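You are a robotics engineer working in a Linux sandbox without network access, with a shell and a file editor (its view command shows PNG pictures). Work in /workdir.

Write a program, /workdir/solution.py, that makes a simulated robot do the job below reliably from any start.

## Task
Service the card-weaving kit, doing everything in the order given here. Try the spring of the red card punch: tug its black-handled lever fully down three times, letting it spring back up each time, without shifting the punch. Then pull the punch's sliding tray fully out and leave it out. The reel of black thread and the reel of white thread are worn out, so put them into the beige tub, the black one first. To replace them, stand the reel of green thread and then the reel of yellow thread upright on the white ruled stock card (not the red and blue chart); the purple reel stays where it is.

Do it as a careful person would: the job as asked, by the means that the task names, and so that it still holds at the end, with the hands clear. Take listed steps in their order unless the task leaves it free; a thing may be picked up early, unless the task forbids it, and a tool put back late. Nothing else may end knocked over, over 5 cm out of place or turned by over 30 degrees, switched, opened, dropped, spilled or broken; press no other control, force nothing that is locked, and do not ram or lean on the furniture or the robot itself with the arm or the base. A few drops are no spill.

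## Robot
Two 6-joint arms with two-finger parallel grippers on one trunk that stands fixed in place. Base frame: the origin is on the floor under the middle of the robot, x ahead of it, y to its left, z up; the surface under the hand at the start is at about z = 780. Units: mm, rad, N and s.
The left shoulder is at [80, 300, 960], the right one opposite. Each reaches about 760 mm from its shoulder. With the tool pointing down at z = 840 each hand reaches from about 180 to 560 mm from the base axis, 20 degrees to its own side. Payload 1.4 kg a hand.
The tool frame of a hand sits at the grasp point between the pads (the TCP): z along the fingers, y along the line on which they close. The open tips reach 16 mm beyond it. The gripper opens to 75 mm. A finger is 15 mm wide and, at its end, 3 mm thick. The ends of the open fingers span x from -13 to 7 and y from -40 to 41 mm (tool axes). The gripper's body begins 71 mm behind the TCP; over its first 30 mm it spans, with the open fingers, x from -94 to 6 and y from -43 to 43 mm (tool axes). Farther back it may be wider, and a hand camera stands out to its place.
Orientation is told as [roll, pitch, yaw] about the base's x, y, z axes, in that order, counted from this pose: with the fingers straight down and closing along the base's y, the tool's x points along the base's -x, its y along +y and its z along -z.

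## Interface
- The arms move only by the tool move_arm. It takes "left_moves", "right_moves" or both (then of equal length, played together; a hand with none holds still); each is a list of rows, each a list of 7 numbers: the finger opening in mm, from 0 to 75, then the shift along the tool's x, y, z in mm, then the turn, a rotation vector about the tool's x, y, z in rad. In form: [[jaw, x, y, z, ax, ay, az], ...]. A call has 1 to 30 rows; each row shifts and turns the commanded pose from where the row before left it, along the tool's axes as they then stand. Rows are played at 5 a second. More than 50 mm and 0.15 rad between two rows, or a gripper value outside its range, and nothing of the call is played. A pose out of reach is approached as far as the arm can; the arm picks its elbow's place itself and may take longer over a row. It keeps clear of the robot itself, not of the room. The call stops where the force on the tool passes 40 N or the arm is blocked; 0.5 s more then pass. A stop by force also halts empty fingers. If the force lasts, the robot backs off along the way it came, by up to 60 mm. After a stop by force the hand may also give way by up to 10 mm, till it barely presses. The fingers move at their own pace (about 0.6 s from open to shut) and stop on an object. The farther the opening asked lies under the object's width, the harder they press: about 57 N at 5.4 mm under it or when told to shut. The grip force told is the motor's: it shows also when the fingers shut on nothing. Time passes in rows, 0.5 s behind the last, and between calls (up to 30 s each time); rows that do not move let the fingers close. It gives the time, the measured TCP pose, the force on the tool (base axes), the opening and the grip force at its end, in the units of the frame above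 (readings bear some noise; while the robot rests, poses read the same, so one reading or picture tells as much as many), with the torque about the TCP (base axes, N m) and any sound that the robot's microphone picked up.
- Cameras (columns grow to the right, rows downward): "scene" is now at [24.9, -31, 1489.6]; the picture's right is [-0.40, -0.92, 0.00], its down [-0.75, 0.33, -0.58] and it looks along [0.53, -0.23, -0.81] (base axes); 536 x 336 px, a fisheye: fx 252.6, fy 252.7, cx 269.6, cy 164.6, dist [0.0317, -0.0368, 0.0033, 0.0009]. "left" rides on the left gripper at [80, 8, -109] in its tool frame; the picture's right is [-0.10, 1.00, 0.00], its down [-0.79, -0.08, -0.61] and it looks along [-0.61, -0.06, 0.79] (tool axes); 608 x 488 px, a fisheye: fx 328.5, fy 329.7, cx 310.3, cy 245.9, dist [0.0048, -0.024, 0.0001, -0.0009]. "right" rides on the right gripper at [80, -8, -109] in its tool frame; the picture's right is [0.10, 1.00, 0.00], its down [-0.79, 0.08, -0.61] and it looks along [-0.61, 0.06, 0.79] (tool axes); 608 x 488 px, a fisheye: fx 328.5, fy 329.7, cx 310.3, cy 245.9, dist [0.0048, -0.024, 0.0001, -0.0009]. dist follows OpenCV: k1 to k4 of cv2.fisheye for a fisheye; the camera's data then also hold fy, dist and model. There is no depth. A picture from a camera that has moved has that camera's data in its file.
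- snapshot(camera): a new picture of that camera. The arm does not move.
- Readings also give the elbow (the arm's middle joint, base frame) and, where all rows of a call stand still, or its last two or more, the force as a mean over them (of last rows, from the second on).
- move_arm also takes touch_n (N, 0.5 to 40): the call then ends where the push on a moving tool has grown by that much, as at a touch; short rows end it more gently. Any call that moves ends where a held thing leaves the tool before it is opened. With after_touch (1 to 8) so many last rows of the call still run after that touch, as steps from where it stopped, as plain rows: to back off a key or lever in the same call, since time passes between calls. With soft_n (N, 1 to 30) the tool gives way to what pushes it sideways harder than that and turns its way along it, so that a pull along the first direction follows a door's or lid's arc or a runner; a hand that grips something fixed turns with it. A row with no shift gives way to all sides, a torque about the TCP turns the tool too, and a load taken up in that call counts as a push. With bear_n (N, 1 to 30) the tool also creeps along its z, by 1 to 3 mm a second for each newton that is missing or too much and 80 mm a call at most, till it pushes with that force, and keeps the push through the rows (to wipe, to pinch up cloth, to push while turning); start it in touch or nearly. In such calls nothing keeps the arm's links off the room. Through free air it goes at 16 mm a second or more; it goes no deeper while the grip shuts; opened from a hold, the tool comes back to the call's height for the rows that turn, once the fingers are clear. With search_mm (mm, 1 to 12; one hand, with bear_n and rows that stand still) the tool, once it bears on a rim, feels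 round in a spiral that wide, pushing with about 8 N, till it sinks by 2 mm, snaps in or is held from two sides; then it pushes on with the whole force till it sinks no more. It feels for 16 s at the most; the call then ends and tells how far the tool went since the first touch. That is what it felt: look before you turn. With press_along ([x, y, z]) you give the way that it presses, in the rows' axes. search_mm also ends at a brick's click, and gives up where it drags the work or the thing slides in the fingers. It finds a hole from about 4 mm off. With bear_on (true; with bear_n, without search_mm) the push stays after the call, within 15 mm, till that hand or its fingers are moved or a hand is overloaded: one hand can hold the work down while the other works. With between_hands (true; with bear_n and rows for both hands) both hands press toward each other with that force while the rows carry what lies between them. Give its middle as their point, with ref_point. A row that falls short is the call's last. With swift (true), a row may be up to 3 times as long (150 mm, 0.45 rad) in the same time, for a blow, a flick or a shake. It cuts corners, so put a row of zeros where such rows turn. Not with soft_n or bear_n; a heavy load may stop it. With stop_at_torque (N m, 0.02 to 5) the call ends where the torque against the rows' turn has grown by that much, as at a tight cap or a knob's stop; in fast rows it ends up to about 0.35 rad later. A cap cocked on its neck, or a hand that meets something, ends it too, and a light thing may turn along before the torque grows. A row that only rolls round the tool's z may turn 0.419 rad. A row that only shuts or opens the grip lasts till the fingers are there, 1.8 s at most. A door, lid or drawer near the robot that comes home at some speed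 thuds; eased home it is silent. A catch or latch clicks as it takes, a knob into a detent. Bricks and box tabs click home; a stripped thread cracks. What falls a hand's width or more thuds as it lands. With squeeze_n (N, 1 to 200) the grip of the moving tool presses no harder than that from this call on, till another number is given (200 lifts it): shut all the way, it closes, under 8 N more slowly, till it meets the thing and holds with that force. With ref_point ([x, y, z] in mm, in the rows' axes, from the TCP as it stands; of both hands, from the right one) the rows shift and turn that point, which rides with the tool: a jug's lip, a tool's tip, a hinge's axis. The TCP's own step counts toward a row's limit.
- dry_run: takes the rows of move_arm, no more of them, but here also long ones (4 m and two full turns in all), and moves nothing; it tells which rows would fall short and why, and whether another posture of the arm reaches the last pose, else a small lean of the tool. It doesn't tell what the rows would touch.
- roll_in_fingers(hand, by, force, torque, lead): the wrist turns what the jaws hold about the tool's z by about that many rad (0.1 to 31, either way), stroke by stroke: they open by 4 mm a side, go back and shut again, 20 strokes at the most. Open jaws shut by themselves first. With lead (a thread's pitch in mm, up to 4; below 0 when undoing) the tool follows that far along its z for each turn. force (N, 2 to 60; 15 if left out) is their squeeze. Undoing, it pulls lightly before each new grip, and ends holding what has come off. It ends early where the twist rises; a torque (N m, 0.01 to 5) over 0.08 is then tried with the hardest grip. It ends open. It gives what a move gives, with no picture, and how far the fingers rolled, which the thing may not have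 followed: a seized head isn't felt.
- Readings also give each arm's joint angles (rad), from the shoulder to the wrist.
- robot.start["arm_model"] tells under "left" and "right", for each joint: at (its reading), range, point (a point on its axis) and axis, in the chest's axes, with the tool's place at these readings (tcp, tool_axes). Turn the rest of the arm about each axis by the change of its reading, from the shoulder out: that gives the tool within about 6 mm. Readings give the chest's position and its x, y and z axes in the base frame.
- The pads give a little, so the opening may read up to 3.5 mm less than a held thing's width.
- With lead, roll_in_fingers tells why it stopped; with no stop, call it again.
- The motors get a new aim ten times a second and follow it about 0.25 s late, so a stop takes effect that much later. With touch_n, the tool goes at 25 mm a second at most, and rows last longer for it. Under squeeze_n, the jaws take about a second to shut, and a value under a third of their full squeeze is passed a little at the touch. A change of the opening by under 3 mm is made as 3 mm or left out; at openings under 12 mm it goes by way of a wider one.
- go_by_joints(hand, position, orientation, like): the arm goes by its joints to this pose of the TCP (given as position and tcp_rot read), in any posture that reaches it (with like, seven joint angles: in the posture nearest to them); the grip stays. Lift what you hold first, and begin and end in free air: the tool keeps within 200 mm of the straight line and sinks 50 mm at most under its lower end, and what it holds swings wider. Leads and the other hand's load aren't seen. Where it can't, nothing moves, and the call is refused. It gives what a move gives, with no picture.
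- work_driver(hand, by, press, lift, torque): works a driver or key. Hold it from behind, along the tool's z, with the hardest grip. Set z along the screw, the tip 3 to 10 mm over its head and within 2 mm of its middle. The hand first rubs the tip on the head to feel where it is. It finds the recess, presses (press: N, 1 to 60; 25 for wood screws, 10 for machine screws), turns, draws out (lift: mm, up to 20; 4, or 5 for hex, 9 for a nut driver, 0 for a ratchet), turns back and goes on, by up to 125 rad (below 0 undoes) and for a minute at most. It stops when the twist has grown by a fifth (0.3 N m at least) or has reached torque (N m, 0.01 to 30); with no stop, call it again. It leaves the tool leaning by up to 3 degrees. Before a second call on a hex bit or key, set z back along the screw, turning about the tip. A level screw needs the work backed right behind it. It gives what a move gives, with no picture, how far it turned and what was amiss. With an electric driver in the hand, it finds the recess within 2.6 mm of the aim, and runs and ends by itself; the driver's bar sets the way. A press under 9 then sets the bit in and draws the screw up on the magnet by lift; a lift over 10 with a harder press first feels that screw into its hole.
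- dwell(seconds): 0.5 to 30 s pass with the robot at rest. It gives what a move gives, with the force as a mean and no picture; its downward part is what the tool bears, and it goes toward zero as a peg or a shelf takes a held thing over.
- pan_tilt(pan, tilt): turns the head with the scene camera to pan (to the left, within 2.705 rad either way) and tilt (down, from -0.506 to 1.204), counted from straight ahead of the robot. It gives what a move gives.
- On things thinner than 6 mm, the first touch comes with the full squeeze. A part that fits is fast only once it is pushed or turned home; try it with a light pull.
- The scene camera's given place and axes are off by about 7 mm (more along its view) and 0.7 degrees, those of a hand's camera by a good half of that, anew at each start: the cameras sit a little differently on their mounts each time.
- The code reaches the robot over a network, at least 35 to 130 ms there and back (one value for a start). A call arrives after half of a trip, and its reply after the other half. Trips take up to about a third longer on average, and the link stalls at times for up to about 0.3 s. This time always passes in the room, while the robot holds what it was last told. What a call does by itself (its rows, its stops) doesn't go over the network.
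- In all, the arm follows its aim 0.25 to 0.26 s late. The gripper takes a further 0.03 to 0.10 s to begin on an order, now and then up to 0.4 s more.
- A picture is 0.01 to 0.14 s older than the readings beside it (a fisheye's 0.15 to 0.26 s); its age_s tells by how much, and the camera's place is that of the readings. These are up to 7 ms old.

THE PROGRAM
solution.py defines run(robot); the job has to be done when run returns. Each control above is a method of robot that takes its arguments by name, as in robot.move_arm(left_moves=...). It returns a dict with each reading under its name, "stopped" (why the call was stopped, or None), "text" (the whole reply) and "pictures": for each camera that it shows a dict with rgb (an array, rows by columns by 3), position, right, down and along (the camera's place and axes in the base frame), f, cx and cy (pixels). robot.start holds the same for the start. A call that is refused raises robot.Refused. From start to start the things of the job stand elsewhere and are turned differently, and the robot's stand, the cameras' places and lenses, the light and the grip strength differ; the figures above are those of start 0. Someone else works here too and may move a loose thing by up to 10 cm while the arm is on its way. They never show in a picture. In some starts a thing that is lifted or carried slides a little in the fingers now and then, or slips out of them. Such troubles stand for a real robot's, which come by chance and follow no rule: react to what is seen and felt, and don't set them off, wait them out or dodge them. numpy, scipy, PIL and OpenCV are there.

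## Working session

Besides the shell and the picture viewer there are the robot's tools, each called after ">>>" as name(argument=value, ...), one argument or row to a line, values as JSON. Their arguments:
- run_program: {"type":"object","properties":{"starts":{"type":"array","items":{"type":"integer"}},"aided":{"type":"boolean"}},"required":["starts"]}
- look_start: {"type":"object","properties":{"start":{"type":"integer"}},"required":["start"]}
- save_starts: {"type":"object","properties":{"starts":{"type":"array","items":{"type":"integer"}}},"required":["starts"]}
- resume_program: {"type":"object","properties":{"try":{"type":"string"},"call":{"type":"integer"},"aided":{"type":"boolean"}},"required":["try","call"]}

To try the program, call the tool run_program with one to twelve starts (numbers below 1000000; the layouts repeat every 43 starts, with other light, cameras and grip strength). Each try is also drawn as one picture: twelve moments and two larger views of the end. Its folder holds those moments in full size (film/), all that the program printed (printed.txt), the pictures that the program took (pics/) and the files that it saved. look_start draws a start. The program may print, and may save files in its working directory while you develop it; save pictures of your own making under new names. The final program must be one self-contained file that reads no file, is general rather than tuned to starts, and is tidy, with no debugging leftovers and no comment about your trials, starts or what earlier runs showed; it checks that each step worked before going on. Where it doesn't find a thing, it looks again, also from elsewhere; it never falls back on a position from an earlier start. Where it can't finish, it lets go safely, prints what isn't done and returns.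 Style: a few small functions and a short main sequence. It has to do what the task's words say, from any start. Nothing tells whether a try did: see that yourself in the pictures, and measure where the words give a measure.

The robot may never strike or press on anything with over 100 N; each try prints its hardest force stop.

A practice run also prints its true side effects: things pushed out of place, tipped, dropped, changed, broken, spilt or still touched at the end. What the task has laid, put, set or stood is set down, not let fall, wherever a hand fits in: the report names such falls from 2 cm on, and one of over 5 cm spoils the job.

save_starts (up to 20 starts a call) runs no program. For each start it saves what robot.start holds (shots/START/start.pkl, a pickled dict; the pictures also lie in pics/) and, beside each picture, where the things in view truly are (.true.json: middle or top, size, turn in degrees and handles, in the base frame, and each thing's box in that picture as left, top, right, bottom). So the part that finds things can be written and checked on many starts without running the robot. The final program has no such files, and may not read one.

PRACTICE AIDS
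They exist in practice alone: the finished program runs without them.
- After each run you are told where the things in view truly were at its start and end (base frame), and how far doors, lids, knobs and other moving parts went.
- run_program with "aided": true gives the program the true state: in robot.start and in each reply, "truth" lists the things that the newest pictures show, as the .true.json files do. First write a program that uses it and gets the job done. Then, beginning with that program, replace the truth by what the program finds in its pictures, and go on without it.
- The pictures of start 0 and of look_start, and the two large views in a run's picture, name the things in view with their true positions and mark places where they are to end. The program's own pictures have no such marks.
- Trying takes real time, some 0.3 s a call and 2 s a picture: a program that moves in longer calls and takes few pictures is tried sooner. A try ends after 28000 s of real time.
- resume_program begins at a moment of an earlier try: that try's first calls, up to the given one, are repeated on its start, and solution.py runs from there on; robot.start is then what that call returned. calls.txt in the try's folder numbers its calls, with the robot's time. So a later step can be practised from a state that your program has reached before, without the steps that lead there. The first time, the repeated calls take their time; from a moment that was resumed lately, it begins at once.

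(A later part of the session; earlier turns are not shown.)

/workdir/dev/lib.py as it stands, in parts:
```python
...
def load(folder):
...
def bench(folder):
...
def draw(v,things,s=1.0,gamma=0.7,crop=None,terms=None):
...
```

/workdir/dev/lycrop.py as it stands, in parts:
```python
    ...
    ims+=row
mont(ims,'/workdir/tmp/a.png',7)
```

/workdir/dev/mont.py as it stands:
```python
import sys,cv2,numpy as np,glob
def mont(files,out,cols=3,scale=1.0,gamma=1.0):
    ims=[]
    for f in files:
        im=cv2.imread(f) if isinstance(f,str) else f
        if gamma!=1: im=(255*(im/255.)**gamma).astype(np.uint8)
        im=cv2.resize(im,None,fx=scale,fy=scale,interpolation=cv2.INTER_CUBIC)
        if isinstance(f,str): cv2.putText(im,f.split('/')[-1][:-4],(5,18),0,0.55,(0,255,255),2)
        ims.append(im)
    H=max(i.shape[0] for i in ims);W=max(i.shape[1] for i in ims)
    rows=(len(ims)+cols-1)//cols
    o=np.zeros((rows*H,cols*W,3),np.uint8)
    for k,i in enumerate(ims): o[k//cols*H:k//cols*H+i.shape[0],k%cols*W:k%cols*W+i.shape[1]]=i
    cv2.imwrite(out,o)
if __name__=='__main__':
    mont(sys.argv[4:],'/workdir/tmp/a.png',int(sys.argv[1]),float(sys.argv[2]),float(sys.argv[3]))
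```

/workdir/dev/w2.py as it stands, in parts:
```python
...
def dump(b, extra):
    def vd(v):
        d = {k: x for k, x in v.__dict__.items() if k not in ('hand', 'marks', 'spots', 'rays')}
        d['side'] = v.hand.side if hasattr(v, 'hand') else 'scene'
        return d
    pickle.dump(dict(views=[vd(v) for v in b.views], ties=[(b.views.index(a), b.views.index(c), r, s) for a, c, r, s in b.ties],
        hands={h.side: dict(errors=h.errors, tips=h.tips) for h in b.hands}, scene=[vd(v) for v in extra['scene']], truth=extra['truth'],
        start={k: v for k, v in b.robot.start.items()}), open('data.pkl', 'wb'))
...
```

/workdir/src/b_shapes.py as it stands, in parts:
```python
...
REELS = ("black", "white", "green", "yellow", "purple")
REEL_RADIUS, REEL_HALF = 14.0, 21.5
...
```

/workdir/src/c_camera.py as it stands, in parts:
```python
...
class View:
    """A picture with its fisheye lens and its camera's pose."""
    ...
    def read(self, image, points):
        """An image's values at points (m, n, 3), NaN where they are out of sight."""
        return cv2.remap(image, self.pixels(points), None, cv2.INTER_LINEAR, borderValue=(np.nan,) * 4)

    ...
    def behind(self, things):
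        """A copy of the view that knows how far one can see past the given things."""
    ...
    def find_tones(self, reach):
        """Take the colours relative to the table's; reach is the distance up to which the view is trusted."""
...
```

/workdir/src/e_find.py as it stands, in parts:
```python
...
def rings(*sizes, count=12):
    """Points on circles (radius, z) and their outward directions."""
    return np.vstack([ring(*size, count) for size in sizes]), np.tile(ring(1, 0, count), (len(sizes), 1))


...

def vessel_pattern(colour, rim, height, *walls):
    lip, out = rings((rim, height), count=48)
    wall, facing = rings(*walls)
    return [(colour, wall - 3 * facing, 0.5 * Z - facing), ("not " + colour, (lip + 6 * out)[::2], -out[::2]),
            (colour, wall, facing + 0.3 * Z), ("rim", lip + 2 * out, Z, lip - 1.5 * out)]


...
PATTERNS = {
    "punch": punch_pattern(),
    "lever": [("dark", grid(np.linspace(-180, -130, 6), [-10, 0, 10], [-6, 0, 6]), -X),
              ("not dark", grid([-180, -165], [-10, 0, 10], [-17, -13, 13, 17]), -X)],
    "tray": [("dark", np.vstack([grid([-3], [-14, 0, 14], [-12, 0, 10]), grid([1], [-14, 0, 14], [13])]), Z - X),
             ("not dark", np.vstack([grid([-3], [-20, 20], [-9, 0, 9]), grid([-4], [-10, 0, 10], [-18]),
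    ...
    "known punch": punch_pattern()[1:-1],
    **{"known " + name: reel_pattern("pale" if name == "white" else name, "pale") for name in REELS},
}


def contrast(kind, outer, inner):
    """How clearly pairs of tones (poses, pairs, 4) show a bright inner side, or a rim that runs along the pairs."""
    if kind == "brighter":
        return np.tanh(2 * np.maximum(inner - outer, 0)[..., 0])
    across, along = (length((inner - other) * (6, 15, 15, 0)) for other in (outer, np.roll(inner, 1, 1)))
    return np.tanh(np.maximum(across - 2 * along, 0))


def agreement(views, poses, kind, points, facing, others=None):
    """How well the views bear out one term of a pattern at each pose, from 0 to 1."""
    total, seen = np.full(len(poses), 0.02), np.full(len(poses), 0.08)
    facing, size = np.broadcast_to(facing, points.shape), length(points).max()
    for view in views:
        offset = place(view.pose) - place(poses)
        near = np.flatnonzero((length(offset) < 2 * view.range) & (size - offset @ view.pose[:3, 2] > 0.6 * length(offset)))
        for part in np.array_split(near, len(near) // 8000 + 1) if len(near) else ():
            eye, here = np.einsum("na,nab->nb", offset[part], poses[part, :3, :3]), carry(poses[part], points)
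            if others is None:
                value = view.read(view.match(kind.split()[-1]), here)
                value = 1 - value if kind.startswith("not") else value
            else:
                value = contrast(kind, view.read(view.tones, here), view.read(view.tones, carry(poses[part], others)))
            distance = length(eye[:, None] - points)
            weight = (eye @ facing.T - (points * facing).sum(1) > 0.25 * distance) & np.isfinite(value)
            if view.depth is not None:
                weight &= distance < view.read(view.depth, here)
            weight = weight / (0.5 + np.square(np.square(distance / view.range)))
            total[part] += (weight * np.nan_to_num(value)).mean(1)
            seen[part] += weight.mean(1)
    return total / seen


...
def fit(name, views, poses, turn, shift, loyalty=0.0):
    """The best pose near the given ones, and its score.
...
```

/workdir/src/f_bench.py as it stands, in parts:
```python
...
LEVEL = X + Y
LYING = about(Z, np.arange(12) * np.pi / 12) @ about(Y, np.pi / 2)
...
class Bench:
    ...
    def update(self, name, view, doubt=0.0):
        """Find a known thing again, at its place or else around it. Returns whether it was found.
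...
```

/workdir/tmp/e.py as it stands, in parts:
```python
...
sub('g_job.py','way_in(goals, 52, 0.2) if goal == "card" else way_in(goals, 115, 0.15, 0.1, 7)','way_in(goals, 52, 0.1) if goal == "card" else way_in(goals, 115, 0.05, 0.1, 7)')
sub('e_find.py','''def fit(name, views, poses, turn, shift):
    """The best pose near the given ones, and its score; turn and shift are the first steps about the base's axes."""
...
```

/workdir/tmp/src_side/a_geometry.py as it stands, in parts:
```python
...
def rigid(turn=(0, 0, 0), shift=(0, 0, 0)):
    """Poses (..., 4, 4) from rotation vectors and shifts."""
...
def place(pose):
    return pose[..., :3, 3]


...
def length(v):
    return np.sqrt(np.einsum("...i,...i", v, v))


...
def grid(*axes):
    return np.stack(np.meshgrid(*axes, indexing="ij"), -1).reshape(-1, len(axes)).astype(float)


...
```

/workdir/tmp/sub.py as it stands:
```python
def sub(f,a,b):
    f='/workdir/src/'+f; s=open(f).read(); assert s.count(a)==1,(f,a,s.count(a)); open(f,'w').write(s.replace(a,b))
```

>>> run_program(
  starts=[60,61,62,63,64],
  aided=true,
)

```text
start 60: the program ran to its end; ended at 388 s after 221 calls; force stops 0; side effects: reel green tipped; reel green was dropped, not set down; picture: runs/051_start60/film.png
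truly, at the start (base frame, mm): card punch lever middle [667.0, 260.0, 932.0], turned to -0.0 degrees (shut 0.0, open 36.0); card punch tray middle [659.0, 260.0, 801.0], slid to 0.0 (shut 0.0, open 120.0); thread spool middle [590.0, 46.0, 805.0], turned -90.0 degrees; waste tub middle [597.0, -177.0, 828.0], turned -99.0 degrees; thread spool middle [590.0, 14.0, 805.0], turned -90.0 degrees; thread spool middle [408.0, 256.0, 801.0], turned -8.0 degrees; pasteboard stock card middle [432.0, 65.0, 780.0], turned -74.0 degrees; thread spool middle [495.0, -175.0, 801.0], turned 8.0 degrees; thread spool middle [480.0, -270.0, 801.0], turned -90.0 degrees; card punch middle [630.0, 260.0, 827.0], turned -90.0 degrees; sponge middle [600.0, 500.0, 796.0]; card punch ram middle [729.0, 260.0, 839.0], slid to -0.0 (shut 0.0, open 10.0); bead dish middle [590.0, 30.0, 796.0], turned -90.0 degrees; ink pad middle [470.0, 650.0, 788.0], turned -90.0 degrees; bead box lid middle [771.0, -277.0, 805.0], turned to -0.0 degrees (shut 0.0, open 170.0); red bead box middle [771.0, -280.0, 792.0], turned -91.0 degrees
truly, at the end (base frame, mm): card punch lever middle [667.0, 260.0, 932.0], turned to -0.0 degrees (shut 0.0, open 36.0); card punch tray middle [659.0, 260.0, 801.0], slid to 0.0 (shut 0.0, open 120.0); thread spool middle [432.0, -113.0, 801.0], turned -47.0 degrees; waste tub middle [597.0, -177.0, 828.0], turned -99.0 degrees; thread spool middle [523.0, -144.0, 794.0], turned -120.0 degrees; thread spool middle [419.0, 183.0, 794.0], turned 40.0 degrees; pasteboard stock card middle [432.0, 65.0, 780.0], turned -74.0 degrees; thread spool middle [495.0, -175.0, 801.0], turned 8.0 degrees; brass bead bangle middle [675.0, -680.0, 783.0], turned -90.0 degrees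; thread spool middle [480.0, -270.0, 801.0], turned -90.0 degrees; blue bead jar lid middle [450.0, -860.0, 837.0], turned -90.0 degrees; bead scale tare button middle [754.0, -725.0, 799.0], slid to -0.0 (shut 0.0, open 2.0); blue bead jar middle [450.0, -860.0, 810.0], turned -90.0 degrees; ink pad middle [470.0, 650.0, 788.0], turned -90.0 degrees; sponge middle [600.0, 500.0, 796.0]; bead scale middle [840.0, -670.0, 789.0], turned -90.0 degrees
truly, parts that move: card punch lever turns from 0 (shut) to 36 (open) degrees: -0 at the start, -0 to -0 on the way, -0 at the end; card punch tray slides from 0 (shut) to 120 (open) mm: 0 at the start, 0 to 0 on the way, 0 at the end; card punch ram slides from 0 (shut) to 10 (open) mm: -0 at the start, -0 to -0 on the way, -0 at the end; bead box lid turns from 0 (shut) to 170 (open) degrees: -0 at the start, -0 to -0 on the way, -0 at the end; bead scale tare button slides from 0 (shut) to 2 (open) mm: -0 at the start, -0 to -0 on the way, -0 at the end
the yellow reel was missed
calls 221 pictures 45 cpu 47 MB 429

start 61: the program ran to its end; ended at 434 s after 243 calls; force stops 0; side effects: reel green tipped; reel yellow tipped; picture: runs/051_start61/film.png
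truly, at the start (base frame, mm): card punch lever middle [717.0, 110.0, 932.0], turned to -0.0 degrees (shut 0.0, open 36.0); card punch tray middle [709.0, 110.0, 801.0], slid to 0.0 (shut 0.0, open 120.0); thread spool middle [640.0, -104.0, 805.0], turned -90.0 degrees; waste tub middle [676.0, -248.0, 828.0], turned -94.0 degrees; thread spool middle [640.0, -136.0, 805.0], turned -90.0 degrees; thread spool middle [439.0, 10.0, 801.0], turned 135.0 degrees; pasteboard stock card middle [470.0, -133.0, 780.0], turned -68.0 degrees; thread spool middle [541.0, -230.0, 801.0], turned -11.0 degrees; thread spool middle [530.0, -420.0, 801.0], turned -90.0 degrees; ink pad middle [520.0, 500.0, 788.0], turned -90.0 degrees; sponge middle [650.0, 350.0, 796.0]; bead dish middle [640.0, -120.0, 796.0], turned -90.0 degrees; rubber stamp middle [680.0, 520.0, 819.0], turned -90.0 degrees; card punch middle [680.0, 110.0, 827.0], turned -90.0 degrees; threading chart middle [783.0, -230.0, 780.0], its own corners [[727.0, -140.0, 780.0], [721.0, -316.0, 780.0], [839.0, -320.0, 780.0], [845.0, -144.0, 780.0]], 100% lying open; green card blank middle [790.0, 425.0, 780.0], turned -95.0 degrees
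truly, at the end (base frame, mm): card punch lever middle [717.0, 110.0, 932.0], turned to -0.0 degrees (shut 0.0, open 36.0); card punch tray middle [709.0, 110.0, 801.0], slid to 0.0 (shut 0.0, open 120.0); thread spool middle [471.0, -302.0, 794.0], turned -112.0 degrees; waste tub middle [676.0, -248.0, 828.0], turned -94.0 degrees; thread spool middle [484.0, -123.0, 795.0], turned -68.0 degrees; thread spool middle [452.0, -95.0, 795.0], turned 62.0 degrees; pasteboard stock card middle [470.0, -133.0, 780.0], turned -68.0 degrees; thread spool middle [533.0, 9.0, 794.0], turned -122.0 degrees; thread spool middle [530.0, -420.0, 801.0], turned -90.0 degrees; ink pad middle [520.0, 500.0, 788.0], turned -90.0 degrees; bead box lid middle [821.0, -427.0, 805.0], turned to -0.0 degrees (shut 0.0, open 170.0); red bead box middle [821.0, -430.0, 792.0], turned -91.0 degrees; brass bead bangle middle [725.0, -830.0, 783.0], turned -90.0 degrees; sponge middle [650.0, 350.0, 796.0]; rubber stamp middle [680.0, 520.0, 819.0], turned -90.0 degrees
truly, parts that move: card punch lever turns from 0 (shut) to 36 (open) degrees: -0 at the start, -0 to -0 on the way, -0 at the end; card punch tray slides from 0 (shut) to 120 (open) mm: 0 at the start, 0 to 0 on the way, 0 at the end; card punch ram slides from 0 (shut) to 10 (open) mm: -0 at the start, -0 to -0 on the way, -0 at the end; bead box lid turns from 0 (shut) to 170 (open) degrees: -0 at the start, -0 to -0 on the way, -0 at the end
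calls 243 pictures 49 cpu 54 MB 452

start 62: the program ran to its end; ended at 463 s after 254 calls; force stops 0; side effects: reel green tipped; reel yellow tipped; picture: runs/051_start62/film.png
truly, at the start (base frame, mm): card punch lever middle [567.0, 260.0, 932.0], turned to -0.0 degrees (shut 0.0, open 36.0); card punch tray middle [559.0, 260.0, 801.0], slid to 0.0 (shut 0.0, open 120.0); thread spool middle [490.0, 46.0, 805.0], turned -90.0 degrees; waste tub middle [518.0, -270.0, 828.0], turned -146.0 degrees; thread spool middle [490.0, 14.0, 805.0], turned -90.0 degrees; thread spool middle [300.0, 142.0, 801.0], turned 57.0 degrees; pasteboard stock card middle [345.0, 58.0, 780.0], turned 166.0 degrees; thread spool middle [381.0, -97.0, 801.0], turned -25.0 degrees; thread spool middle [380.0, -270.0, 801.0], turned -90.0 degrees; card punch middle [530.0, 260.0, 827.0], turned -90.0 degrees; card punch ram middle [629.0, 260.0, 839.0], slid to -0.0 (shut 0.0, open 10.0); sponge middle [500.0, 500.0, 796.0]; bead box lid middle [671.0, -277.0, 805.0], turned to -0.0 degrees (shut 0.0, open 170.0); red bead box middle [671.0, -280.0, 792.0], turned -91.0 degrees; bead dish middle [490.0, 30.0, 796.0], turned -90.0 degrees; threading chart middle [633.0, -80.0, 780.0], its own corners [[577.0, 10.0, 780.0], [571.0, -165.0, 780.0], [689.0, -170.0, 780.0], [695.0, 6.0, 780.0]], 100% lying open
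truly, at the end (base frame, mm): card punch lever middle [567.0, 260.0, 932.0], turned to -0.0 degrees (shut 0.0, open 36.0); card punch tray middle [559.0, 260.0, 801.0], slid to 0.0 (shut 0.0, open 120.0); thread spool middle [425.0, -24.0, 794.0], turned 142.0 degrees; waste tub middle [518.0, -270.0, 828.0], turned -146.0 degrees; thread spool middle [370.0, 74.0, 795.0], turned 75.0 degrees; thread spool middle [325.0, 99.0, 794.0], turned 0.0 degrees; pasteboard stock card middle [345.0, 58.0, 780.0], turned 166.0 degrees; thread spool middle [438.0, -75.0, 794.0], turned -42.0 degrees; brass bead bangle middle [575.0, -680.0, 783.0], turned -90.0 degrees; bead scale tare button middle [654.0, -725.0, 799.0], slid to -0.0 (shut 0.0, open 2.0); sponge middle [500.0, 500.0, 796.0]; bead scale middle [740.0, -670.0, 789.0], turned -90.0 degrees; ink pad middle [370.0, 650.0, 788.0], turned -90.0 degrees; measuring jug middle [810.0, -528.0, 852.0], turned -180.0 degrees; thread spool middle [380.0, -270.0, 801.0], turned -90.0 degrees; bead box lid middle [671.0, -277.0, 805.0], turned to -0.0 degrees (shut 0.0, open 170.0)
truly, parts that move: card punch lever turns from 0 (shut) to 36 (open) degrees: -0 at the start, -0 to -0 on the way, -0 at the end; card punch tray slides from 0 (shut) to 120 (open) mm: 0 at the start, 0 to 0 on the way, 0 at the end; card punch ram slides from 0 (shut) to 10 (open) mm: -0 at the start, -0 to -0 on the way, -0 at the end; bead box lid turns from 0 (shut) to 170 (open) degrees: -0 at the start, -0 to -0 on the way, -0 at the end; bead scale tare button slides from 0 (shut) to 2 (open) mm: -0 at the start, -0 to -0 on the way, -0 at the end
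calls 254 pictures 52 cpu 56 MB 427

start 63: the program ran to its end; ended at 399 s after 236 calls; force stops 0; side effects: reel green tipped; reel yellow tipped; picture: runs/051_start63/film.png
truly, at the start (base frame, mm): card punch lever middle [767.0, 110.0, 932.0], turned to -0.0 degrees (shut 0.0, open 36.0); card punch tray middle [759.0, 110.0, 801.0], slid to 0.0 (shut 0.0, open 120.0); thread spool middle [690.0, -104.0, 805.0], turned -90.0 degrees; waste tub middle [708.0, -412.0, 828.0], turned -95.0 degrees; thread spool middle [690.0, -136.0, 805.0], turned -90.0 degrees; thread spool middle [511.0, -3.0, 801.0], turned 26.0 degrees; pasteboard stock card middle [539.0, -92.0, 780.0], turned 36.0 degrees; thread spool middle [489.0, -292.0, 801.0], turned -91.0 degrees; thread spool middle [580.0, -420.0, 801.0], turned -90.0 degrees; ink pad middle [570.0, 500.0, 788.0], turned -90.0 degrees; sponge middle [700.0, 350.0, 796.0]; bead dish middle [690.0, -120.0, 796.0], turned -90.0 degrees; rubber stamp middle [730.0, 520.0, 819.0], turned -90.0 degrees; card punch middle [730.0, 110.0, 827.0], turned -90.0 degrees
truly, at the end (base frame, mm): card punch lever middle [767.0, 110.0, 932.0], turned to -0.0 degrees (shut 0.0, open 36.0); card punch tray middle [759.0, 110.0, 801.0], slid to 0.0 (shut 0.0, open 120.0); thread spool middle [758.0, -260.0, 794.0], turned -84.0 degrees; waste tub middle [708.0, -412.0, 828.0], turned -95.0 degrees; thread spool middle [525.0, -193.0, 794.0], turned -72.0 degrees; thread spool middle [531.0, -79.0, 795.0], turned -109.0 degrees; pasteboard stock card middle [539.0, -92.0, 780.0], turned 36.0 degrees; thread spool middle [561.0, 7.0, 794.0], turned -69.0 degrees; thread spool middle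 [580.0, -420.0, 801.0], turned -90.0 degrees; ink pad middle [570.0, 500.0, 788.0], turned -90.0 degrees; bead box lid middle [871.0, -427.0, 805.0], turned to -0.0 degrees (shut 0.0, open 170.0); brass bead bangle middle [775.0, -830.0, 783.0], turned -90.0 degrees; red bead box middle [871.0, -430.0, 792.0], turned -91.0 degrees
truly, parts that move: card punch lever turns from 0 (shut) to 36 (open) degrees: -0 at the start, -0 to -0 on the way, -0 at the end; card punch tray slides from 0 (shut) to 120 (open) mm: 0 at the start, 0 to 0 on the way, 0 at the end; bead box lid turns from 0 (shut) to 170 (open) degrees: -0 at the start, -0 to -0 on the way, -0 at the end; card punch ram slides from 0 (shut) to 10 (open) mm: -0 at the start, -0 to -0 on the way, -0 at the end
calls 236 pictures 48 cpu 50 MB 419

start 64: the program ran to its end; ended at 444 s after 258 calls; force stops 0; side effects: waste tub tipped; reel green tipped; reel yellow tipped; waste tub was pushed out of place; reel green was dropped, not set down; picture: runs/051_start64/film.png
truly, at the start (base frame, mm): card punch lever middle [717.0, 110.0, 932.0], turned to -0.0 degrees (shut 0.0, open 36.0); card punch tray middle [709.0, 110.0, 801.0], slid to 0.0 (shut 0.0, open 120.0); thread spool middle [640.0, -104.0, 805.0], turned -90.0 degrees; waste tub middle [593.0, -303.0, 828.0], turned -161.0 degrees; thread spool middle [640.0, -136.0, 805.0], turned -90.0 degrees; thread spool middle [579.0, 21.0, 801.0], turned 172.0 degrees; pasteboard stock card middle [507.0, -86.0, 780.0], turned -43.0 degrees; thread spool middle [464.0, -300.0, 801.0], turned -141.0 degrees; thread spool middle [530.0, -420.0, 801.0], turned -90.0 degrees; ink pad middle [520.0, 500.0, 788.0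], turned -90.0 degrees; sponge middle [650.0, 350.0, 796.0]; bead dish middle [640.0, -120.0, 796.0], turned -90.0 degrees; rubber stamp middle [680.0, 520.0, 819.0], turned -90.0 degrees; card punch middle [680.0, 110.0, 827.0], turned -90.0 degrees; threading chart middle [783.0, -230.0, 780.0], its own corners [[727.0, -140.0, 780.0], [721.0, -315.0, 780.0], [839.0, -320.0, 780.0], [845.0, -144.0, 780.0]], 100% lying open; green card blank middle [790.0, 425.0, 780.0], turned -95.0 degrees
truly, at the end (base frame, mm): card punch lever middle [717.0, 110.0, 932.0], turned to -0.0 degrees (shut 0.0, open 36.0); card punch tray middle [709.0, 110.0, 801.0], slid to 0.0 (shut 0.0, open 120.0); thread spool middle [426.0, 52.0, 801.0], turned -49.0 degrees; waste tub middle [527.0, -246.0, 836.0], turned -140.0 degrees; thread spool middle [499.0, -62.0, 795.0], turned -24.0 degrees; thread spool middle [450.0, 97.0, 794.0], turned -111.0 degrees; pasteboard stock card middle [507.0, -86.0, 780.0], turned -43.0 degrees; thread spool middle [446.0, -131.0, 794.0], turned -83.0 degrees; thread spool middle [530.0, -420.0, 801.0], turned -90.0 degrees; ink pad middle [520.0, 500.0, 788.0], turned -90.0 degrees; bead box lid middle [821.0, -427.0, 805.0], turned to -0.0 degrees (shut 0.0, open 170.0); red bead box middle [821.0, -430.0, 792.0], turned -91.0 degrees; brass bead bangle middle [725.0, -830.0, 783.0], turned -90.0 degrees; sponge middle [650.0, 350.0, 796.0]; rubber stamp middle [680.0, 520.0, 819.0], turned -90.0 degrees
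truly, parts that move: card punch lever turns from 0 (shut) to 36 (open) degrees: -0 at the start, -0 to -0 on the way, -0 at the end; card punch tray slides from 0 (shut) to 120 (open) mm: 0 at the start, 0 to 0 on the way, 0 at the end; card punch ram slides from 0 (shut) to 10 (open) mm: -0 at the start, -0 to -0 on the way, -0 at the end; bead box lid turns from 0 (shut) to 170 (open) degrees: -0 at the start, -0 to -0 on the way, -0 at the end
calls 258 pictures 54 cpu 66 MB 426
```

```bash
cd /workdir && grep -n -B8 -A3 "MOVED" runs/051_start64/log.txt | cut -c1-220 | head -50; echo; grep -n -B12 "recover" runs/051_start60/log.txt | cut -c1-200 | head -40
```

```text
60-   fit tub v16 n11392 [ 590.4 -304.   780. ] yaw0 up1.00 s0.82 1.3s
61-   fit black v16 n73095 [ 635.9 -105.6  805.5] yaw0 up1.00 s0.78 1.8s
62-   fit white v16 n72983 [ 635.7 -137.7  805.5] yaw0 up1.00 s0.84 0.9s
63-   fit green v16 n72896 [576.5  18.8 801.5] yaw0 up1.00 s0.84 1.1s
64-   fit yellow v16 n72784 [ 462.5 -300.5  801.5] yaw0 up1.00 s0.87 0.8s
65-   fit purple v16 n72673 [ 528.6 -420.7  801.5] yaw0 up1.00 s0.80 0.7s
66-   plan_pick ['white', 'card'] right [ 625.2 -140.1  877. ] y34 t30 l-16 .. [ 630.3 -141.3  825. ] y34 t30 l-16 .. [ 630.3 -141.3  825. ] y34 t30 l-16 3.0s
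67-#60 98s _run>pick>approach>travel>park>travel l n5 [290.5 403.3 988.7] y-0 t5 l-0 F[ 3.7 -0.3  1.4] w75.0 g0.1
68:#61 102s _run>pick>approach>travel r n15 [ 624.2 -140.7  880.9] y34 t30 l-16 F[-11.1  -4.4  -0.5] w75.0 g0.1 MOVED waste tub [-44.  65.   0.]
69-#62 104s _run>pick>approach>grip r n5 [ 627.5 -143.2  881.4] y34 t30 l-16 F[-2.6  0.   1.1] w46.1 g0.1
70-#63 106s _run>pick>approach>steer r n5 [ 626.1 -140.9  876.2] y34 t30 l-16 F[-0.8 -0.6  0.6] w46.1 g0.1
71-#65 picture 19 right _run>pick>approach>refresh>look>view
--
146-   fit white v1 n4004 [516.5 -91.3 801.5] yaw0 up1.00 s0.63 moved [-13.3 -23.    7.5] 0.0s
147-   fit green v1 n1 [576.3  19.7 801.5] yaw0 up1.00 s0.82 moved [-0.2  0.9  0. ] 0.0s
148-#106 184s _run>pick>follow>steer r n6 [ 618.9 -123.   854.9] y33 t40 l0 F[-4.4 -0.8 -0.3] w46.1 g0.1
149-#107 186s _run>pick>follow>steer r n5 [ 622.  -122.7  858.3] y32 t40 l0 F[-3.3 -1.8  0.2] w46.1 g0.0
150-#108 188s _run>pick>follow>steer r n6 [ 623.2 -116.5  843. ] y32 t40 l1 F[-7.4 -1.9  0.1] w46.1 g0.0
151-#109 189s _run>pick>follow>steer r n5 [ 626.4 -115.8  840.7] y32 t40 l0 F[-6.4 -1.6 -0.2] w46.1 g0.1
152-#110 191s _run>pick>follow>steer r n6 [ 631.7 -111.7  824.1] y32 t40 l0 F[-7.7 -1.4  0.5] w46.1 g0.1
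153-#111 194s _run>pick>grip r n5 [ 634.2 -111.1  825.1] y32 t40 l-0 F[-3.9 -0.4 -0.2] w27.0 g16.0
154:#112 196s _run>pick>steer r n6 [ 623.7 -114.4  826.1] y32 t39 l0 F[-3.  -0.9 -1.7] w27.0 g16.3 MOVED bead dish [-2.  0.  0.] in hand [ 0.2 -0.   0.3] tilt 1/1 foot 785
155-#113 198s _run>pick>steer r n7 [ 618.1 -120.8  855.4] y32 t39 l-0 F[ 3.3  2.  -1.4] w27.0 g15.7 in hand [-0.1  0.8 -0.3] tilt 1/0 foot 814
156-#114 200s _run>pick>steer r n6 [ 614.  -128.2  879.2] y33 t40 l-0 F[6.7 1.  0.1] w27.0 g15.8 in hand [ 1.1 -1.  -0.1] tilt 0/1 foot 838
157-#116 picture 25 right _run>pick>look>view
158-   view 22 ties 6 0.6s
159:#117 206s _run>travel r n14 [428.9  24.  831.1] y49 t65 l1 F[ 3.6  0.5 -0.4] w27.0 g15.9 MOVED waste tub [-40.  75.   8.] in hand [-0.3  0.5 -2. ] tilt 25/26 foot 789
160-#118 207s _run>steer r n5 [428.6  24.7 839.8] y50 t67 l-0 F[ 2.7  1.9 -2.7] w27.0 g15.9 in hand [-1.1  3.1 -0.2] tilt 26/27 foot 798
161-#119 209s _run>let_go>grip r n5 [428.5  24.7 839.8] y50 t67 l0 F[ 2.7  1.8 -1.6] w50.0 g0.0
162-#120 211s _run>withdraw>steer r n5 [428.   24.5 850.4] y50 t67 l-0 F[ 2.4  1.  -2.7] w50.0 g0.1
163-#121 212s _run>withdraw>steer r n5 [425.4  23.2 856.8] y50 t67 l0 F[ 1.2  0.4 -2.1] w50.0 g0.1
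164-#122 214s _run>withdraw>steer r n6 [423.5  23.2 869.4] y50 t67 l0 F[ 1.2 -0.8 -2.3] w50.0 g0.1
165-#123 216s _run>withdraw>steer r n5 [424.9  25.4 881.3] y50 t67 l-0 F[ 1.9  0.9 -2.4] w50.0 g0.2
166-#124 217s _run>withdraw>steer r n5 [422.4  25.1 890.7] y50 t67 l0 F[ 0.  -0.7 -2.6] w50.0 g0.0
167-#125 219s _run>grip r n5 [422.2  25.3 890.8] y50 t67 l0 F[ 1.   0.2 -2. ] w75.0 g0.1
168-   plan_pick ['green', 'card'] left [565.9  21.7 864.3] y-1 t30 l0 .. [571.1  21.9 812.3] y-1 t30 l0 .. [571.1  21.9 812.3] y-1 t30 l0 0.4s
169:#126 224s _run>pick>approach>travel>park>travel r n20 [ 284.8 -400.1  982.1] y-0 t4 l0 F[ 1.8  0.2 -1.8] w75.0 g0.0 MOVED waste tub [  7. -90.   0.]
170-#127 228s _run>pick>approach>travel l n17 [564.8  22.9 870.9] y-1 t30 l-0 F[ 2.  -0.4  0.5] w75.0 g0.1
171-#128 231s _run>pick>approach>grip l n5 [566.5  24.9 871. ] y-1 t30 l-0 F[-2.8  1.1 -0.1] w46.1 g0.0
172-#129 233s _run>pick>approach>steer l n5 [567.1  19.4 864.2] y-1 t30 l-0 F[-8.   3.8 -0.2] w46.1 g0.1
--
206-#151 270s _run>withdraw>steer l n5 [463.6  89.7 856.2] y6 t68 l-0 F[ 1.6 -2.1 -2.4] w50.3 g0.1
207-#152 271s _run>withdraw>steer l n5 [460.7  90.4 862. ] y6 t67 l-0 F[ 2.3  0.  -3.1] w50.3 g0.1
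208-#153 273s _run>withdraw>steer l n5 [458.8  91.4 871.5] y6 t67 l-0 F[ 1.3  0.7 -2.8] w50.3 g0.1
209-#154 275s _run>withdraw>steer l n6 [459.9  90.5 884.7] y6 t67 l-0 F[ 0.1  0.7 -2.1] w50.3 g0.0
210-#155 276s _run>withdraw>steer l n5 [458.5  90.1 893.1] y6 t67 l-0 F[-0.3  0.2 -1.7] w50.3 g0.1
211-#156 278s _run>grip l n5 [457.9  89.5 894. ] y7 t67 l0 F[ 0.  -0.2 -3.1] w75.0 g0.0
212-   plan_pick ['yellow', 'card'] right [ 453.9 -297.6  865.7] y-0 t15 l0 .. [ 458.3 -300.5  813.7] y0 t15 l0 .. [ 458.3 -300.5  813.7] y0 t15 l0 1.7s
213-#157 283s _run>pick>approach>travel>park>travel l n14 [286.7 404.8 989. ] y0 t5 l0 F[ 0.9 -1.7 -0.9] w75.0 g0.0
214:#158 285s _run>pick>approach>travel r n8 [ 453.8 -304.4  873.3] y-0 t16 l-1 F[-0.5 -0.2  0.6] w75.0 g0.0 MOVED waste tub [12.  9.  0.]

170-#146 picture 25 right _run>pick>approach>refresh>look>view
171-   view 22 ties 6 0.5s
172-   fit white v1 n1 [ 468.6 -133.1  794. ] yaw1 up0.00 s0.36 moved [ 0.6 -3.7  0. ] 0.2s
173-   fit white v1 n4034 [ 446.3 -115.1  801.5] yaw0 up1.00 s0.49 moved [-21.8  14.3   7.5] 0.0s
174-   fit known yellow v1 n1 [ 493.8 -174.7  801.5] yaw0 up1.00 s0.86 moved [-0.1 -0.3  0. ] 0.1s
175-   fit purple v1 n1 [ 479.1 -270.   801.5] yaw0 up1.00 s0.84 moved [-0.1 -0.3  0. ] 0.0s
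176-#147 272s _run>pick>follow>steer r n6 [ 488.1 -169.1  853.7] y-47 t30 l0 F[0.5 0.7 1.6] w46.0 g0.1
177-#148 273s _run>pick>follow>steer r n5 [ 484.5 -170.2  846.3] y-47 t30 l0 F[0.5 0.1 0.9] w46.0 g0.1
178-#149 275s _run>pick>follow>steer r n6 [ 486.6 -170.   831. ] y-47 t30 l0 F[0.6 0.9 1.8] w46.0 g0.0
179-#150 277s _run>pick>follow>steer r n6 [ 487.8 -172.4  815.9] y-47 t30 l-0 F[-3.1 -0.3  3. ] w46.0 g0.1
180-#151 279s _run>pick>follow>steer r n5 [ 490.  -171.3  816.2] y-47 t30 l0 F[-0.1  0.3  5.8] w45.9 g0.0
181-#152 280s _run>pick>follow>steer r n5 [ 489.9 -171.4  815.1] y-47 t30 l0 F[-2.1  0.4  7.6] w45.8 g0.1
182:#154 284s _run>recover>grip r n5 [ 489.7 -171.5  817.1] y-47 t30 l0 F[-0.2  0.1  0.5] w61.9 g0.0
183:#155 286s _run>recover>withdraw>steer r n6 [ 493.2 -165.3  816.1] y-47 t32 l2 F[3.2 1.5 3.2] w61.9 g0.7
184:#156 288s _run>recover>withdraw>steer r n6 [ 476.8 -177.8  823.6] y-47 t34 l-2 F[ 2.7  1.6 -0.8] w61.9 g0.2
185:#157 290s _run>recover>withdraw>steer r n7 [ 479.7 -168.1  847.3] y-47 t37 l-0 F[ 2.5  0.3 -2.9] w61.9 g0.1
186:#158 292s _run>recover>withdraw>steer r n6 [ 482.5 -167.4  857.2] y-48 t40 l0 F[ 3.7  1.9 -0.5] w61.9 g0.0
187:#159 294s _run>recover>withdraw>steer r n6 [ 480.7 -166.4  868.6] y-48 t42 l0 F[ 4.6  1.9 -0.6] w61.9 g0.1
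```

```bash
cd /workdir && cat > dev/lyset.py <<'E'
# dataset of views with lying reels -> tmp/lyset.pkl
exec(open('/workdir/dev/lib.py').read())
out=[]
for f in ['048_start48','049_start52','049_start53']+[os.path.basename(x) for x in sorted(glob.glob('/workdir/runs/05[01]_*'))]:
    d=pickle.load(open(f'/workdir/runs/{f}/bench.pkl','rb')); T=d['truths']; seen=[]; k=0
    for i,x in enumerate(d['views']):
        tr=T.get(x['log']['n'],())
        ly=[t for t in tr if t['name']=='thread spool' and t['tilt']>60 and t['centre'][2]<805]
        if not ly or x['log']['held']: continue
        key=(place(x['log']['pose']),x['log']['pose'][:3,2],len(ly))
        if any(length(key[0]-a)<15 and length(key[1]-b)<0.1 and key[2]==c for a,b,c in seen): continue
        seen.append(key); k+=1
        out.append(dict(run=f,i=i,x={k:x[k] for k in ('rgb','free','focal','centre','dist','depth')},pose=x['log']['pose'],things=x['log']['things'],reels=[t for t in tr if t['name']=='thread spool'],
           tub=[t['centre'] for t in tr if t['name']=='waste tub']))
    print(f,k)
pickle.dump(out,open('/workdir/tmp/lyset.pkl','wb'))
E
python3 dev/lyset.py; cat tmp/sub.py
```

```text
048_start48 12
049_start52 36
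049_start53 28
050_start52 42
050_start53 53
050_start57 14
050_start58 28
050_start59 42
051_start60 23
051_start61 26
051_start62 28
051_start63 25
051_start64 30
def sub(f,a,b):
    f='/workdir/src/'+f; s=open(f).read(); assert s.count(a)==1,(f,a,s.count(a)); open(f,'w').write(s.replace(a,b))
```

```bash
cd /workdir && python3 - <<'E'
exec(open('tmp/sub.py').read())
sub('e_find.py','''def vessel_pattern(''','''def lying_pattern(colour):
    """A reel that shows its side more than its ends."""
    side, out = rings((12.3, -13), (12.3, 0), (12.3, 13))
    rim, face, ends = rings((14, 20), (14, -20))[0], rings((9, REEL_HALF), (9, -REEL_HALF))[0], np.repeat([Z, -Z], 12, 0)
    return [(colour, side, out), ("pale", np.vstack([rim, face]), np.vstack([out[:24], ends])),
            ("edge", np.vstack([side + 2.2 * out, rim + 2 * out[:24]]), np.vstack([out, out[:24]]),
             np.vstack([side - 2 * out, rim - 2.5 * out[:24]])),
            ("brighter", rim - 3 * ends - out[:24], out[:24], rim)]


def vessel_pattern(''')
sub('e_find.py','''"pale") for name in REELS},
''','''"pale") for name in REELS},
    **{"lying " + name: lying_pattern("pale" if name == "white" else name) for name in REELS},
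''')
sub('e_find.py','''[..., 0])
    across''','''[..., 0])
    if kind == "edge":
        return np.tanh(length((inner - outer) * (2.5, 5, 5, 0)))
    across''')
sub('e_find.py','''            weight = (eye @ facing.T - (points * facing).sum(1) > 0.25 * distance) & np.isfinite(value)
''','''            slant = (eye @ facing.T - (points * facing).sum(1)) / distance
            weight = (np.abs(slant) < 0.3 if kind == "edge" else slant > 0.25) & np.isfinite(value)
''')
E
cat > dev/lylib.py <<'E'
exec(open('/workdir/dev/lib.py').read())
S=pickle.load(open('/workdir/tmp/lyset.pkl','rb'))
def mk(e):
    v=View.__new__(View); v.__dict__.update(e['x']); v.rgb=cv2.imdecode(v.rgb,1); v.free=cv2.imdecode(v.free,0); v.pose=e['pose']; v.find_tones(300); return v
def near(c,r=9,step=3):
    spots=grid(np.arange(-r,r+1,step)+c[0],np.arange(-r,r+1,step)+c[1],[c[2]])
    return (rigid(shift=spots)[:,None]@LYING).reshape(-1,4,4)
def blockers(e): return {k:p for k,p in e['things'].items() if k in ('tub','dish','punch')}
def visible(v,e,c):
    w=v.behind(blockers(e)); p=np.array(c,float)[None,None]+5*Z
    return np.isfinite(v.read(v.tones,p)).all() and length(p-place(v.pose)).item()<min(480,w.read(w.depth,p).item())
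E
cat > dev/lylabel.py <<'E'
exec(open('/workdir/dev/lylib.py').read())
G={}
for e in S:
    for t in e['reels']:
        if t['tilt']>60 and t['centre'][2]<805:
            k=next((k for k in G if k[0]==e['run'] and length(np.subtract(k[1],t['centre']))<3),(e['run'],tuple(t['centre'])))
            G.setdefault(k,[]).append(e)
lab={}; ims=[]
for k,es in G.items():
    vs=[]
    for e in es:
        v=mk(e)
        if visible(v,e,k[1]): vs.append(v.behind(blockers(e)))
    if not vs: continue
    vs=sorted(vs,key=lambda v:length(place(v.pose)-k[1]))[:8]
    r={n:fit('lying '+n,vs,near(k[1],6),0.08*Z,1.5*LEVEL) for n in REELS[:4]}
    n=max(r,key=lambda n:r[n][1]); lab[k]=(n,r[n][0])
    print(k,len(vs),n,' '.join(f'{m} {r[m][1]:.2f}' for m in r),place(r[n][0])-k[1],[round(float(agreement(vs,r[n][0][None],*t)[0]),2) for t in PATTERNS['lying '+n]])
    im=draw(vs[0],{'lying '+n:r[n][0]},2.2,0.8,crop=(k[1],42),terms=[1]); cv2.putText(im,f"{n} {r[n][1]:.2f}",(5,18),0,0.6,(0,255,255),2); ims.append(im)
mont(ims,'/workdir/tmp/a.png',8); pickle.dump(lab,open('/workdir/tmp/lylab.pkl','wb'))
E
python3 dev/lylabel.py
```

```text
('049_start52', (621.0, -364.0, 798.0)) 5 black black 0.58 white 0.47 green 0.35 yellow 0.35 [-3.99 -0.5   0.  ] [0.62, 0.7, 0.56, 0.46]
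('049_start53', (630.0, -352.0, 798.0)) 1 white black 0.35 white 0.48 green 0.35 yellow 0.35 [ 8.27 -2.09  0.  ] [0.68, 0.61, 0.4, 0.3]
('050_start52', (590.0, -381.0, 798.0)) 1 black black 0.67 white 0.39 green 0.34 yellow 0.34 [ 1.77 -0.99  0.  ] [0.72, 0.77, 0.68, 0.55]
('050_start52', (626.0, -367.0, 798.0)) 4 black black 0.63 white 0.41 green 0.32 yellow 0.32 [ 6.38 -0.55  0.  ] [0.78, 0.69, 0.54, 0.52]
('050_start52', (608.0, -400.0, 798.0)) 4 white black 0.34 white 0.61 green 0.32 yellow 0.32 [ 1.28 -3.29  0.  ] [0.78, 0.79, 0.69, 0.31]
('050_start53', (665.0, -341.0, 798.0)) 3 black black 0.67 white 0.56 green 0.33 yellow 0.33 [ 1.07 -0.87  0.  ] [0.76, 0.88, 0.71, 0.43]
('050_start53', (644.0, -350.0, 798.0)) 3 white black 0.38 white 0.61 green 0.35 yellow 0.35 [-8.59 -8.48  0.  ] [0.78, 0.76, 0.45, 0.51]
('050_start53', (485.0, -165.0, 795.0)) 4 green black 0.32 white 0.58 green 0.79 yellow 0.31 [2.96 0.57 0.  ] [0.83, 0.97, 0.73, 0.66]
('050_start53', (471.0, -172.0, 795.0)) 2 green black 0.34 white 0.55 green 0.74 yellow 0.32 [1.   0.35 0.  ] [0.94, 0.89, 0.69, 0.53]
('050_start53', (477.0, -187.0, 795.0)) 8 yellow black 0.31 white 0.55 green 0.36 yellow 0.62 [2.02 0.14 0.  ] [0.56, 0.9, 0.73, 0.39]
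('050_start57', (621.0, -325.0, 798.0)) 1 black black 0.54 white 0.40 green 0.35 yellow 0.35 [1.96 1.97 0.  ] [0.68, 0.62, 0.48, 0.4]
('050_start57', (602.0, -357.0, 798.0)) 1 white black 0.30 white 0.41 green 0.30 yellow 0.30 [ 3.05 -9.14  0.  ] [0.6, 0.68, 0.27, 0.24]
('050_start57', (399.0, -86.0, 794.0)) 5 green black 0.43 white 0.54 green 0.79 yellow 0.31 [3.06 2.92 0.  ] [0.89, 0.96, 0.86, 0.51]
('050_start58', (747.0, -155.0, 794.0)) 3 black black 0.59 white 0.52 green 0.36 yellow 0.36 [3.05 0.18 0.  ] [0.44, 0.81, 0.57, 0.6]
('050_start59', (576.0, -301.0, 798.0)) 2 black black 0.61 white 0.48 green 0.40 yellow 0.40 [-5.76  2.18  0.  ] [0.53, 0.66, 0.55, 0.72]
('050_start59', (571.0, -300.0, 798.0)) 5 black black 0.64 white 0.50 green 0.32 yellow 0.32 [ 0.78 -0.63  0.  ] [0.68, 0.89, 0.68, 0.4]
('050_start59', (494.0, -230.0, 794.0)) 8 yellow black 0.41 white 0.48 green 0.31 yellow 0.73 [ 0.26 -1.8   0.  ] [0.79, 0.94, 0.85, 0.43]
('051_start60', (515.0, -154.0, 794.0)) 1 white black 0.43 white 0.68 green 0.33 yellow 0.47 [0.34 1.7  0.  ] [0.88, 0.84, 0.77, 0.38]
('051_start60', (419.0, 183.0, 794.0)) 8 green black 0.38 white 0.55 green 0.75 yellow 0.31 [-1.73  1.01  0.  ] [0.8, 0.96, 0.89, 0.45]
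('051_start60', (523.0, -144.0, 794.0)) 8 white black 0.38 white 0.73 green 0.31 yellow 0.31 [-0.14  1.61  0.  ] [0.94, 0.9, 0.84, 0.43]
('051_start61', (485.0, -122.0, 795.0)) 8 white black 0.34 white 0.66 green 0.32 yellow 0.31 [-0.03 -0.83  0.  ] [0.94, 0.9, 0.71, 0.36]
('051_start61', (471.0, -302.0, 794.0)) 8 black black 0.70 white 0.59 green 0.31 yellow 0.31 [-2.64 -0.37  0.  ] [0.58, 0.97, 0.77, 0.53]
('051_start61', (488.0, -27.0, 794.0)) 1 green black 0.47 white 0.53 green 0.73 yellow 0.35 [-0.53  0.92  0.  ] [0.8, 0.83, 0.64, 0.65]
('051_start61', (452.0, -95.0, 795.0)) 8 green black 0.33 white 0.53 green 0.78 yellow 0.31 [-1.22  0.13  0.  ] [0.89, 0.97, 0.77, 0.54]
('051_start61', (533.0, 9.0, 794.0)) 8 yellow black 0.37 white 0.46 green 0.31 yellow 0.69 [-1.36  0.85  0.  ] [0.63, 0.95, 0.88, 0.42]
('051_start62', (370.0, 74.0, 795.0)) 8 white black 0.31 white 0.68 green 0.31 yellow 0.31 [-0.24 -0.12  0.  ] [0.96, 0.96, 0.59, 0.38]
('051_start62', (425.0, -24.0, 794.0)) 8 black black 0.66 white 0.52 green 0.31 yellow 0.31 [-1.54  1.34  0.  ] [0.64, 0.87, 0.75, 0.43]
('051_start62', (325.0, 99.0, 794.0)) 8 green black 0.36 white 0.54 green 0.79 yellow 0.31 [-0.25  0.03  0.  ] [0.87, 0.94, 0.87, 0.55]
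('051_start62', (438.0, -75.0, 794.0)) 8 yellow black 0.42 white 0.50 green 0.31 yellow 0.68 [1.02 0.16 0.  ] [0.67, 0.89, 0.91, 0.39]
('051_start63', (525.0, -193.0, 794.0)) 8 white black 0.32 white 0.57 green 0.31 yellow 0.31 [1.58 0.29 0.  ] [0.94, 0.95, 0.76, 0.27]
('051_start63', (758.0, -260.0, 794.0)) 8 black black 0.59 white 0.51 green 0.32 yellow 0.32 [4.69 2.76 0.  ] [0.55, 0.74, 0.77, 0.39]
('051_start63', (531.0, -79.0, 795.0)) 8 green black 0.31 white 0.55 green 0.78 yellow 0.31 [-0.65  3.2   0.  ] [0.77, 0.97, 0.82, 0.62]
('051_start63', (561.0, 7.0, 794.0)) 8 yellow black 0.32 white 0.49 green 0.31 yellow 0.66 [-0.77  5.81  0.  ] [0.65, 0.89, 0.86, 0.36]
('051_start64', (522.0, -77.0, 795.0)) 3 white black 0.30 white 0.60 green 0.30 yellow 0.30 [-4.57 -1.21  0.  ] [0.96, 0.92, 0.42, 0.32]
('051_start64', (499.0, -62.0, 795.0)) 8 white black 0.32 white 0.70 green 0.31 yellow 0.31 [-1.86 -1.46  0.  ] [0.98, 0.98, 0.53, 0.46]
('051_start64', (450.0, 97.0, 794.0)) 8 green black 0.39 white 0.53 green 0.80 yellow 0.31 [-0.64 -1.21  0.  ] [0.91, 0.97, 0.91, 0.51]
('051_start64', (446.0, -131.0, 794.0)) 8 yellow black 0.39 white 0.47 green 0.31 yellow 0.74 [-2.66  0.39  0.  ] [0.82, 0.95, 0.88, 0.44]
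```

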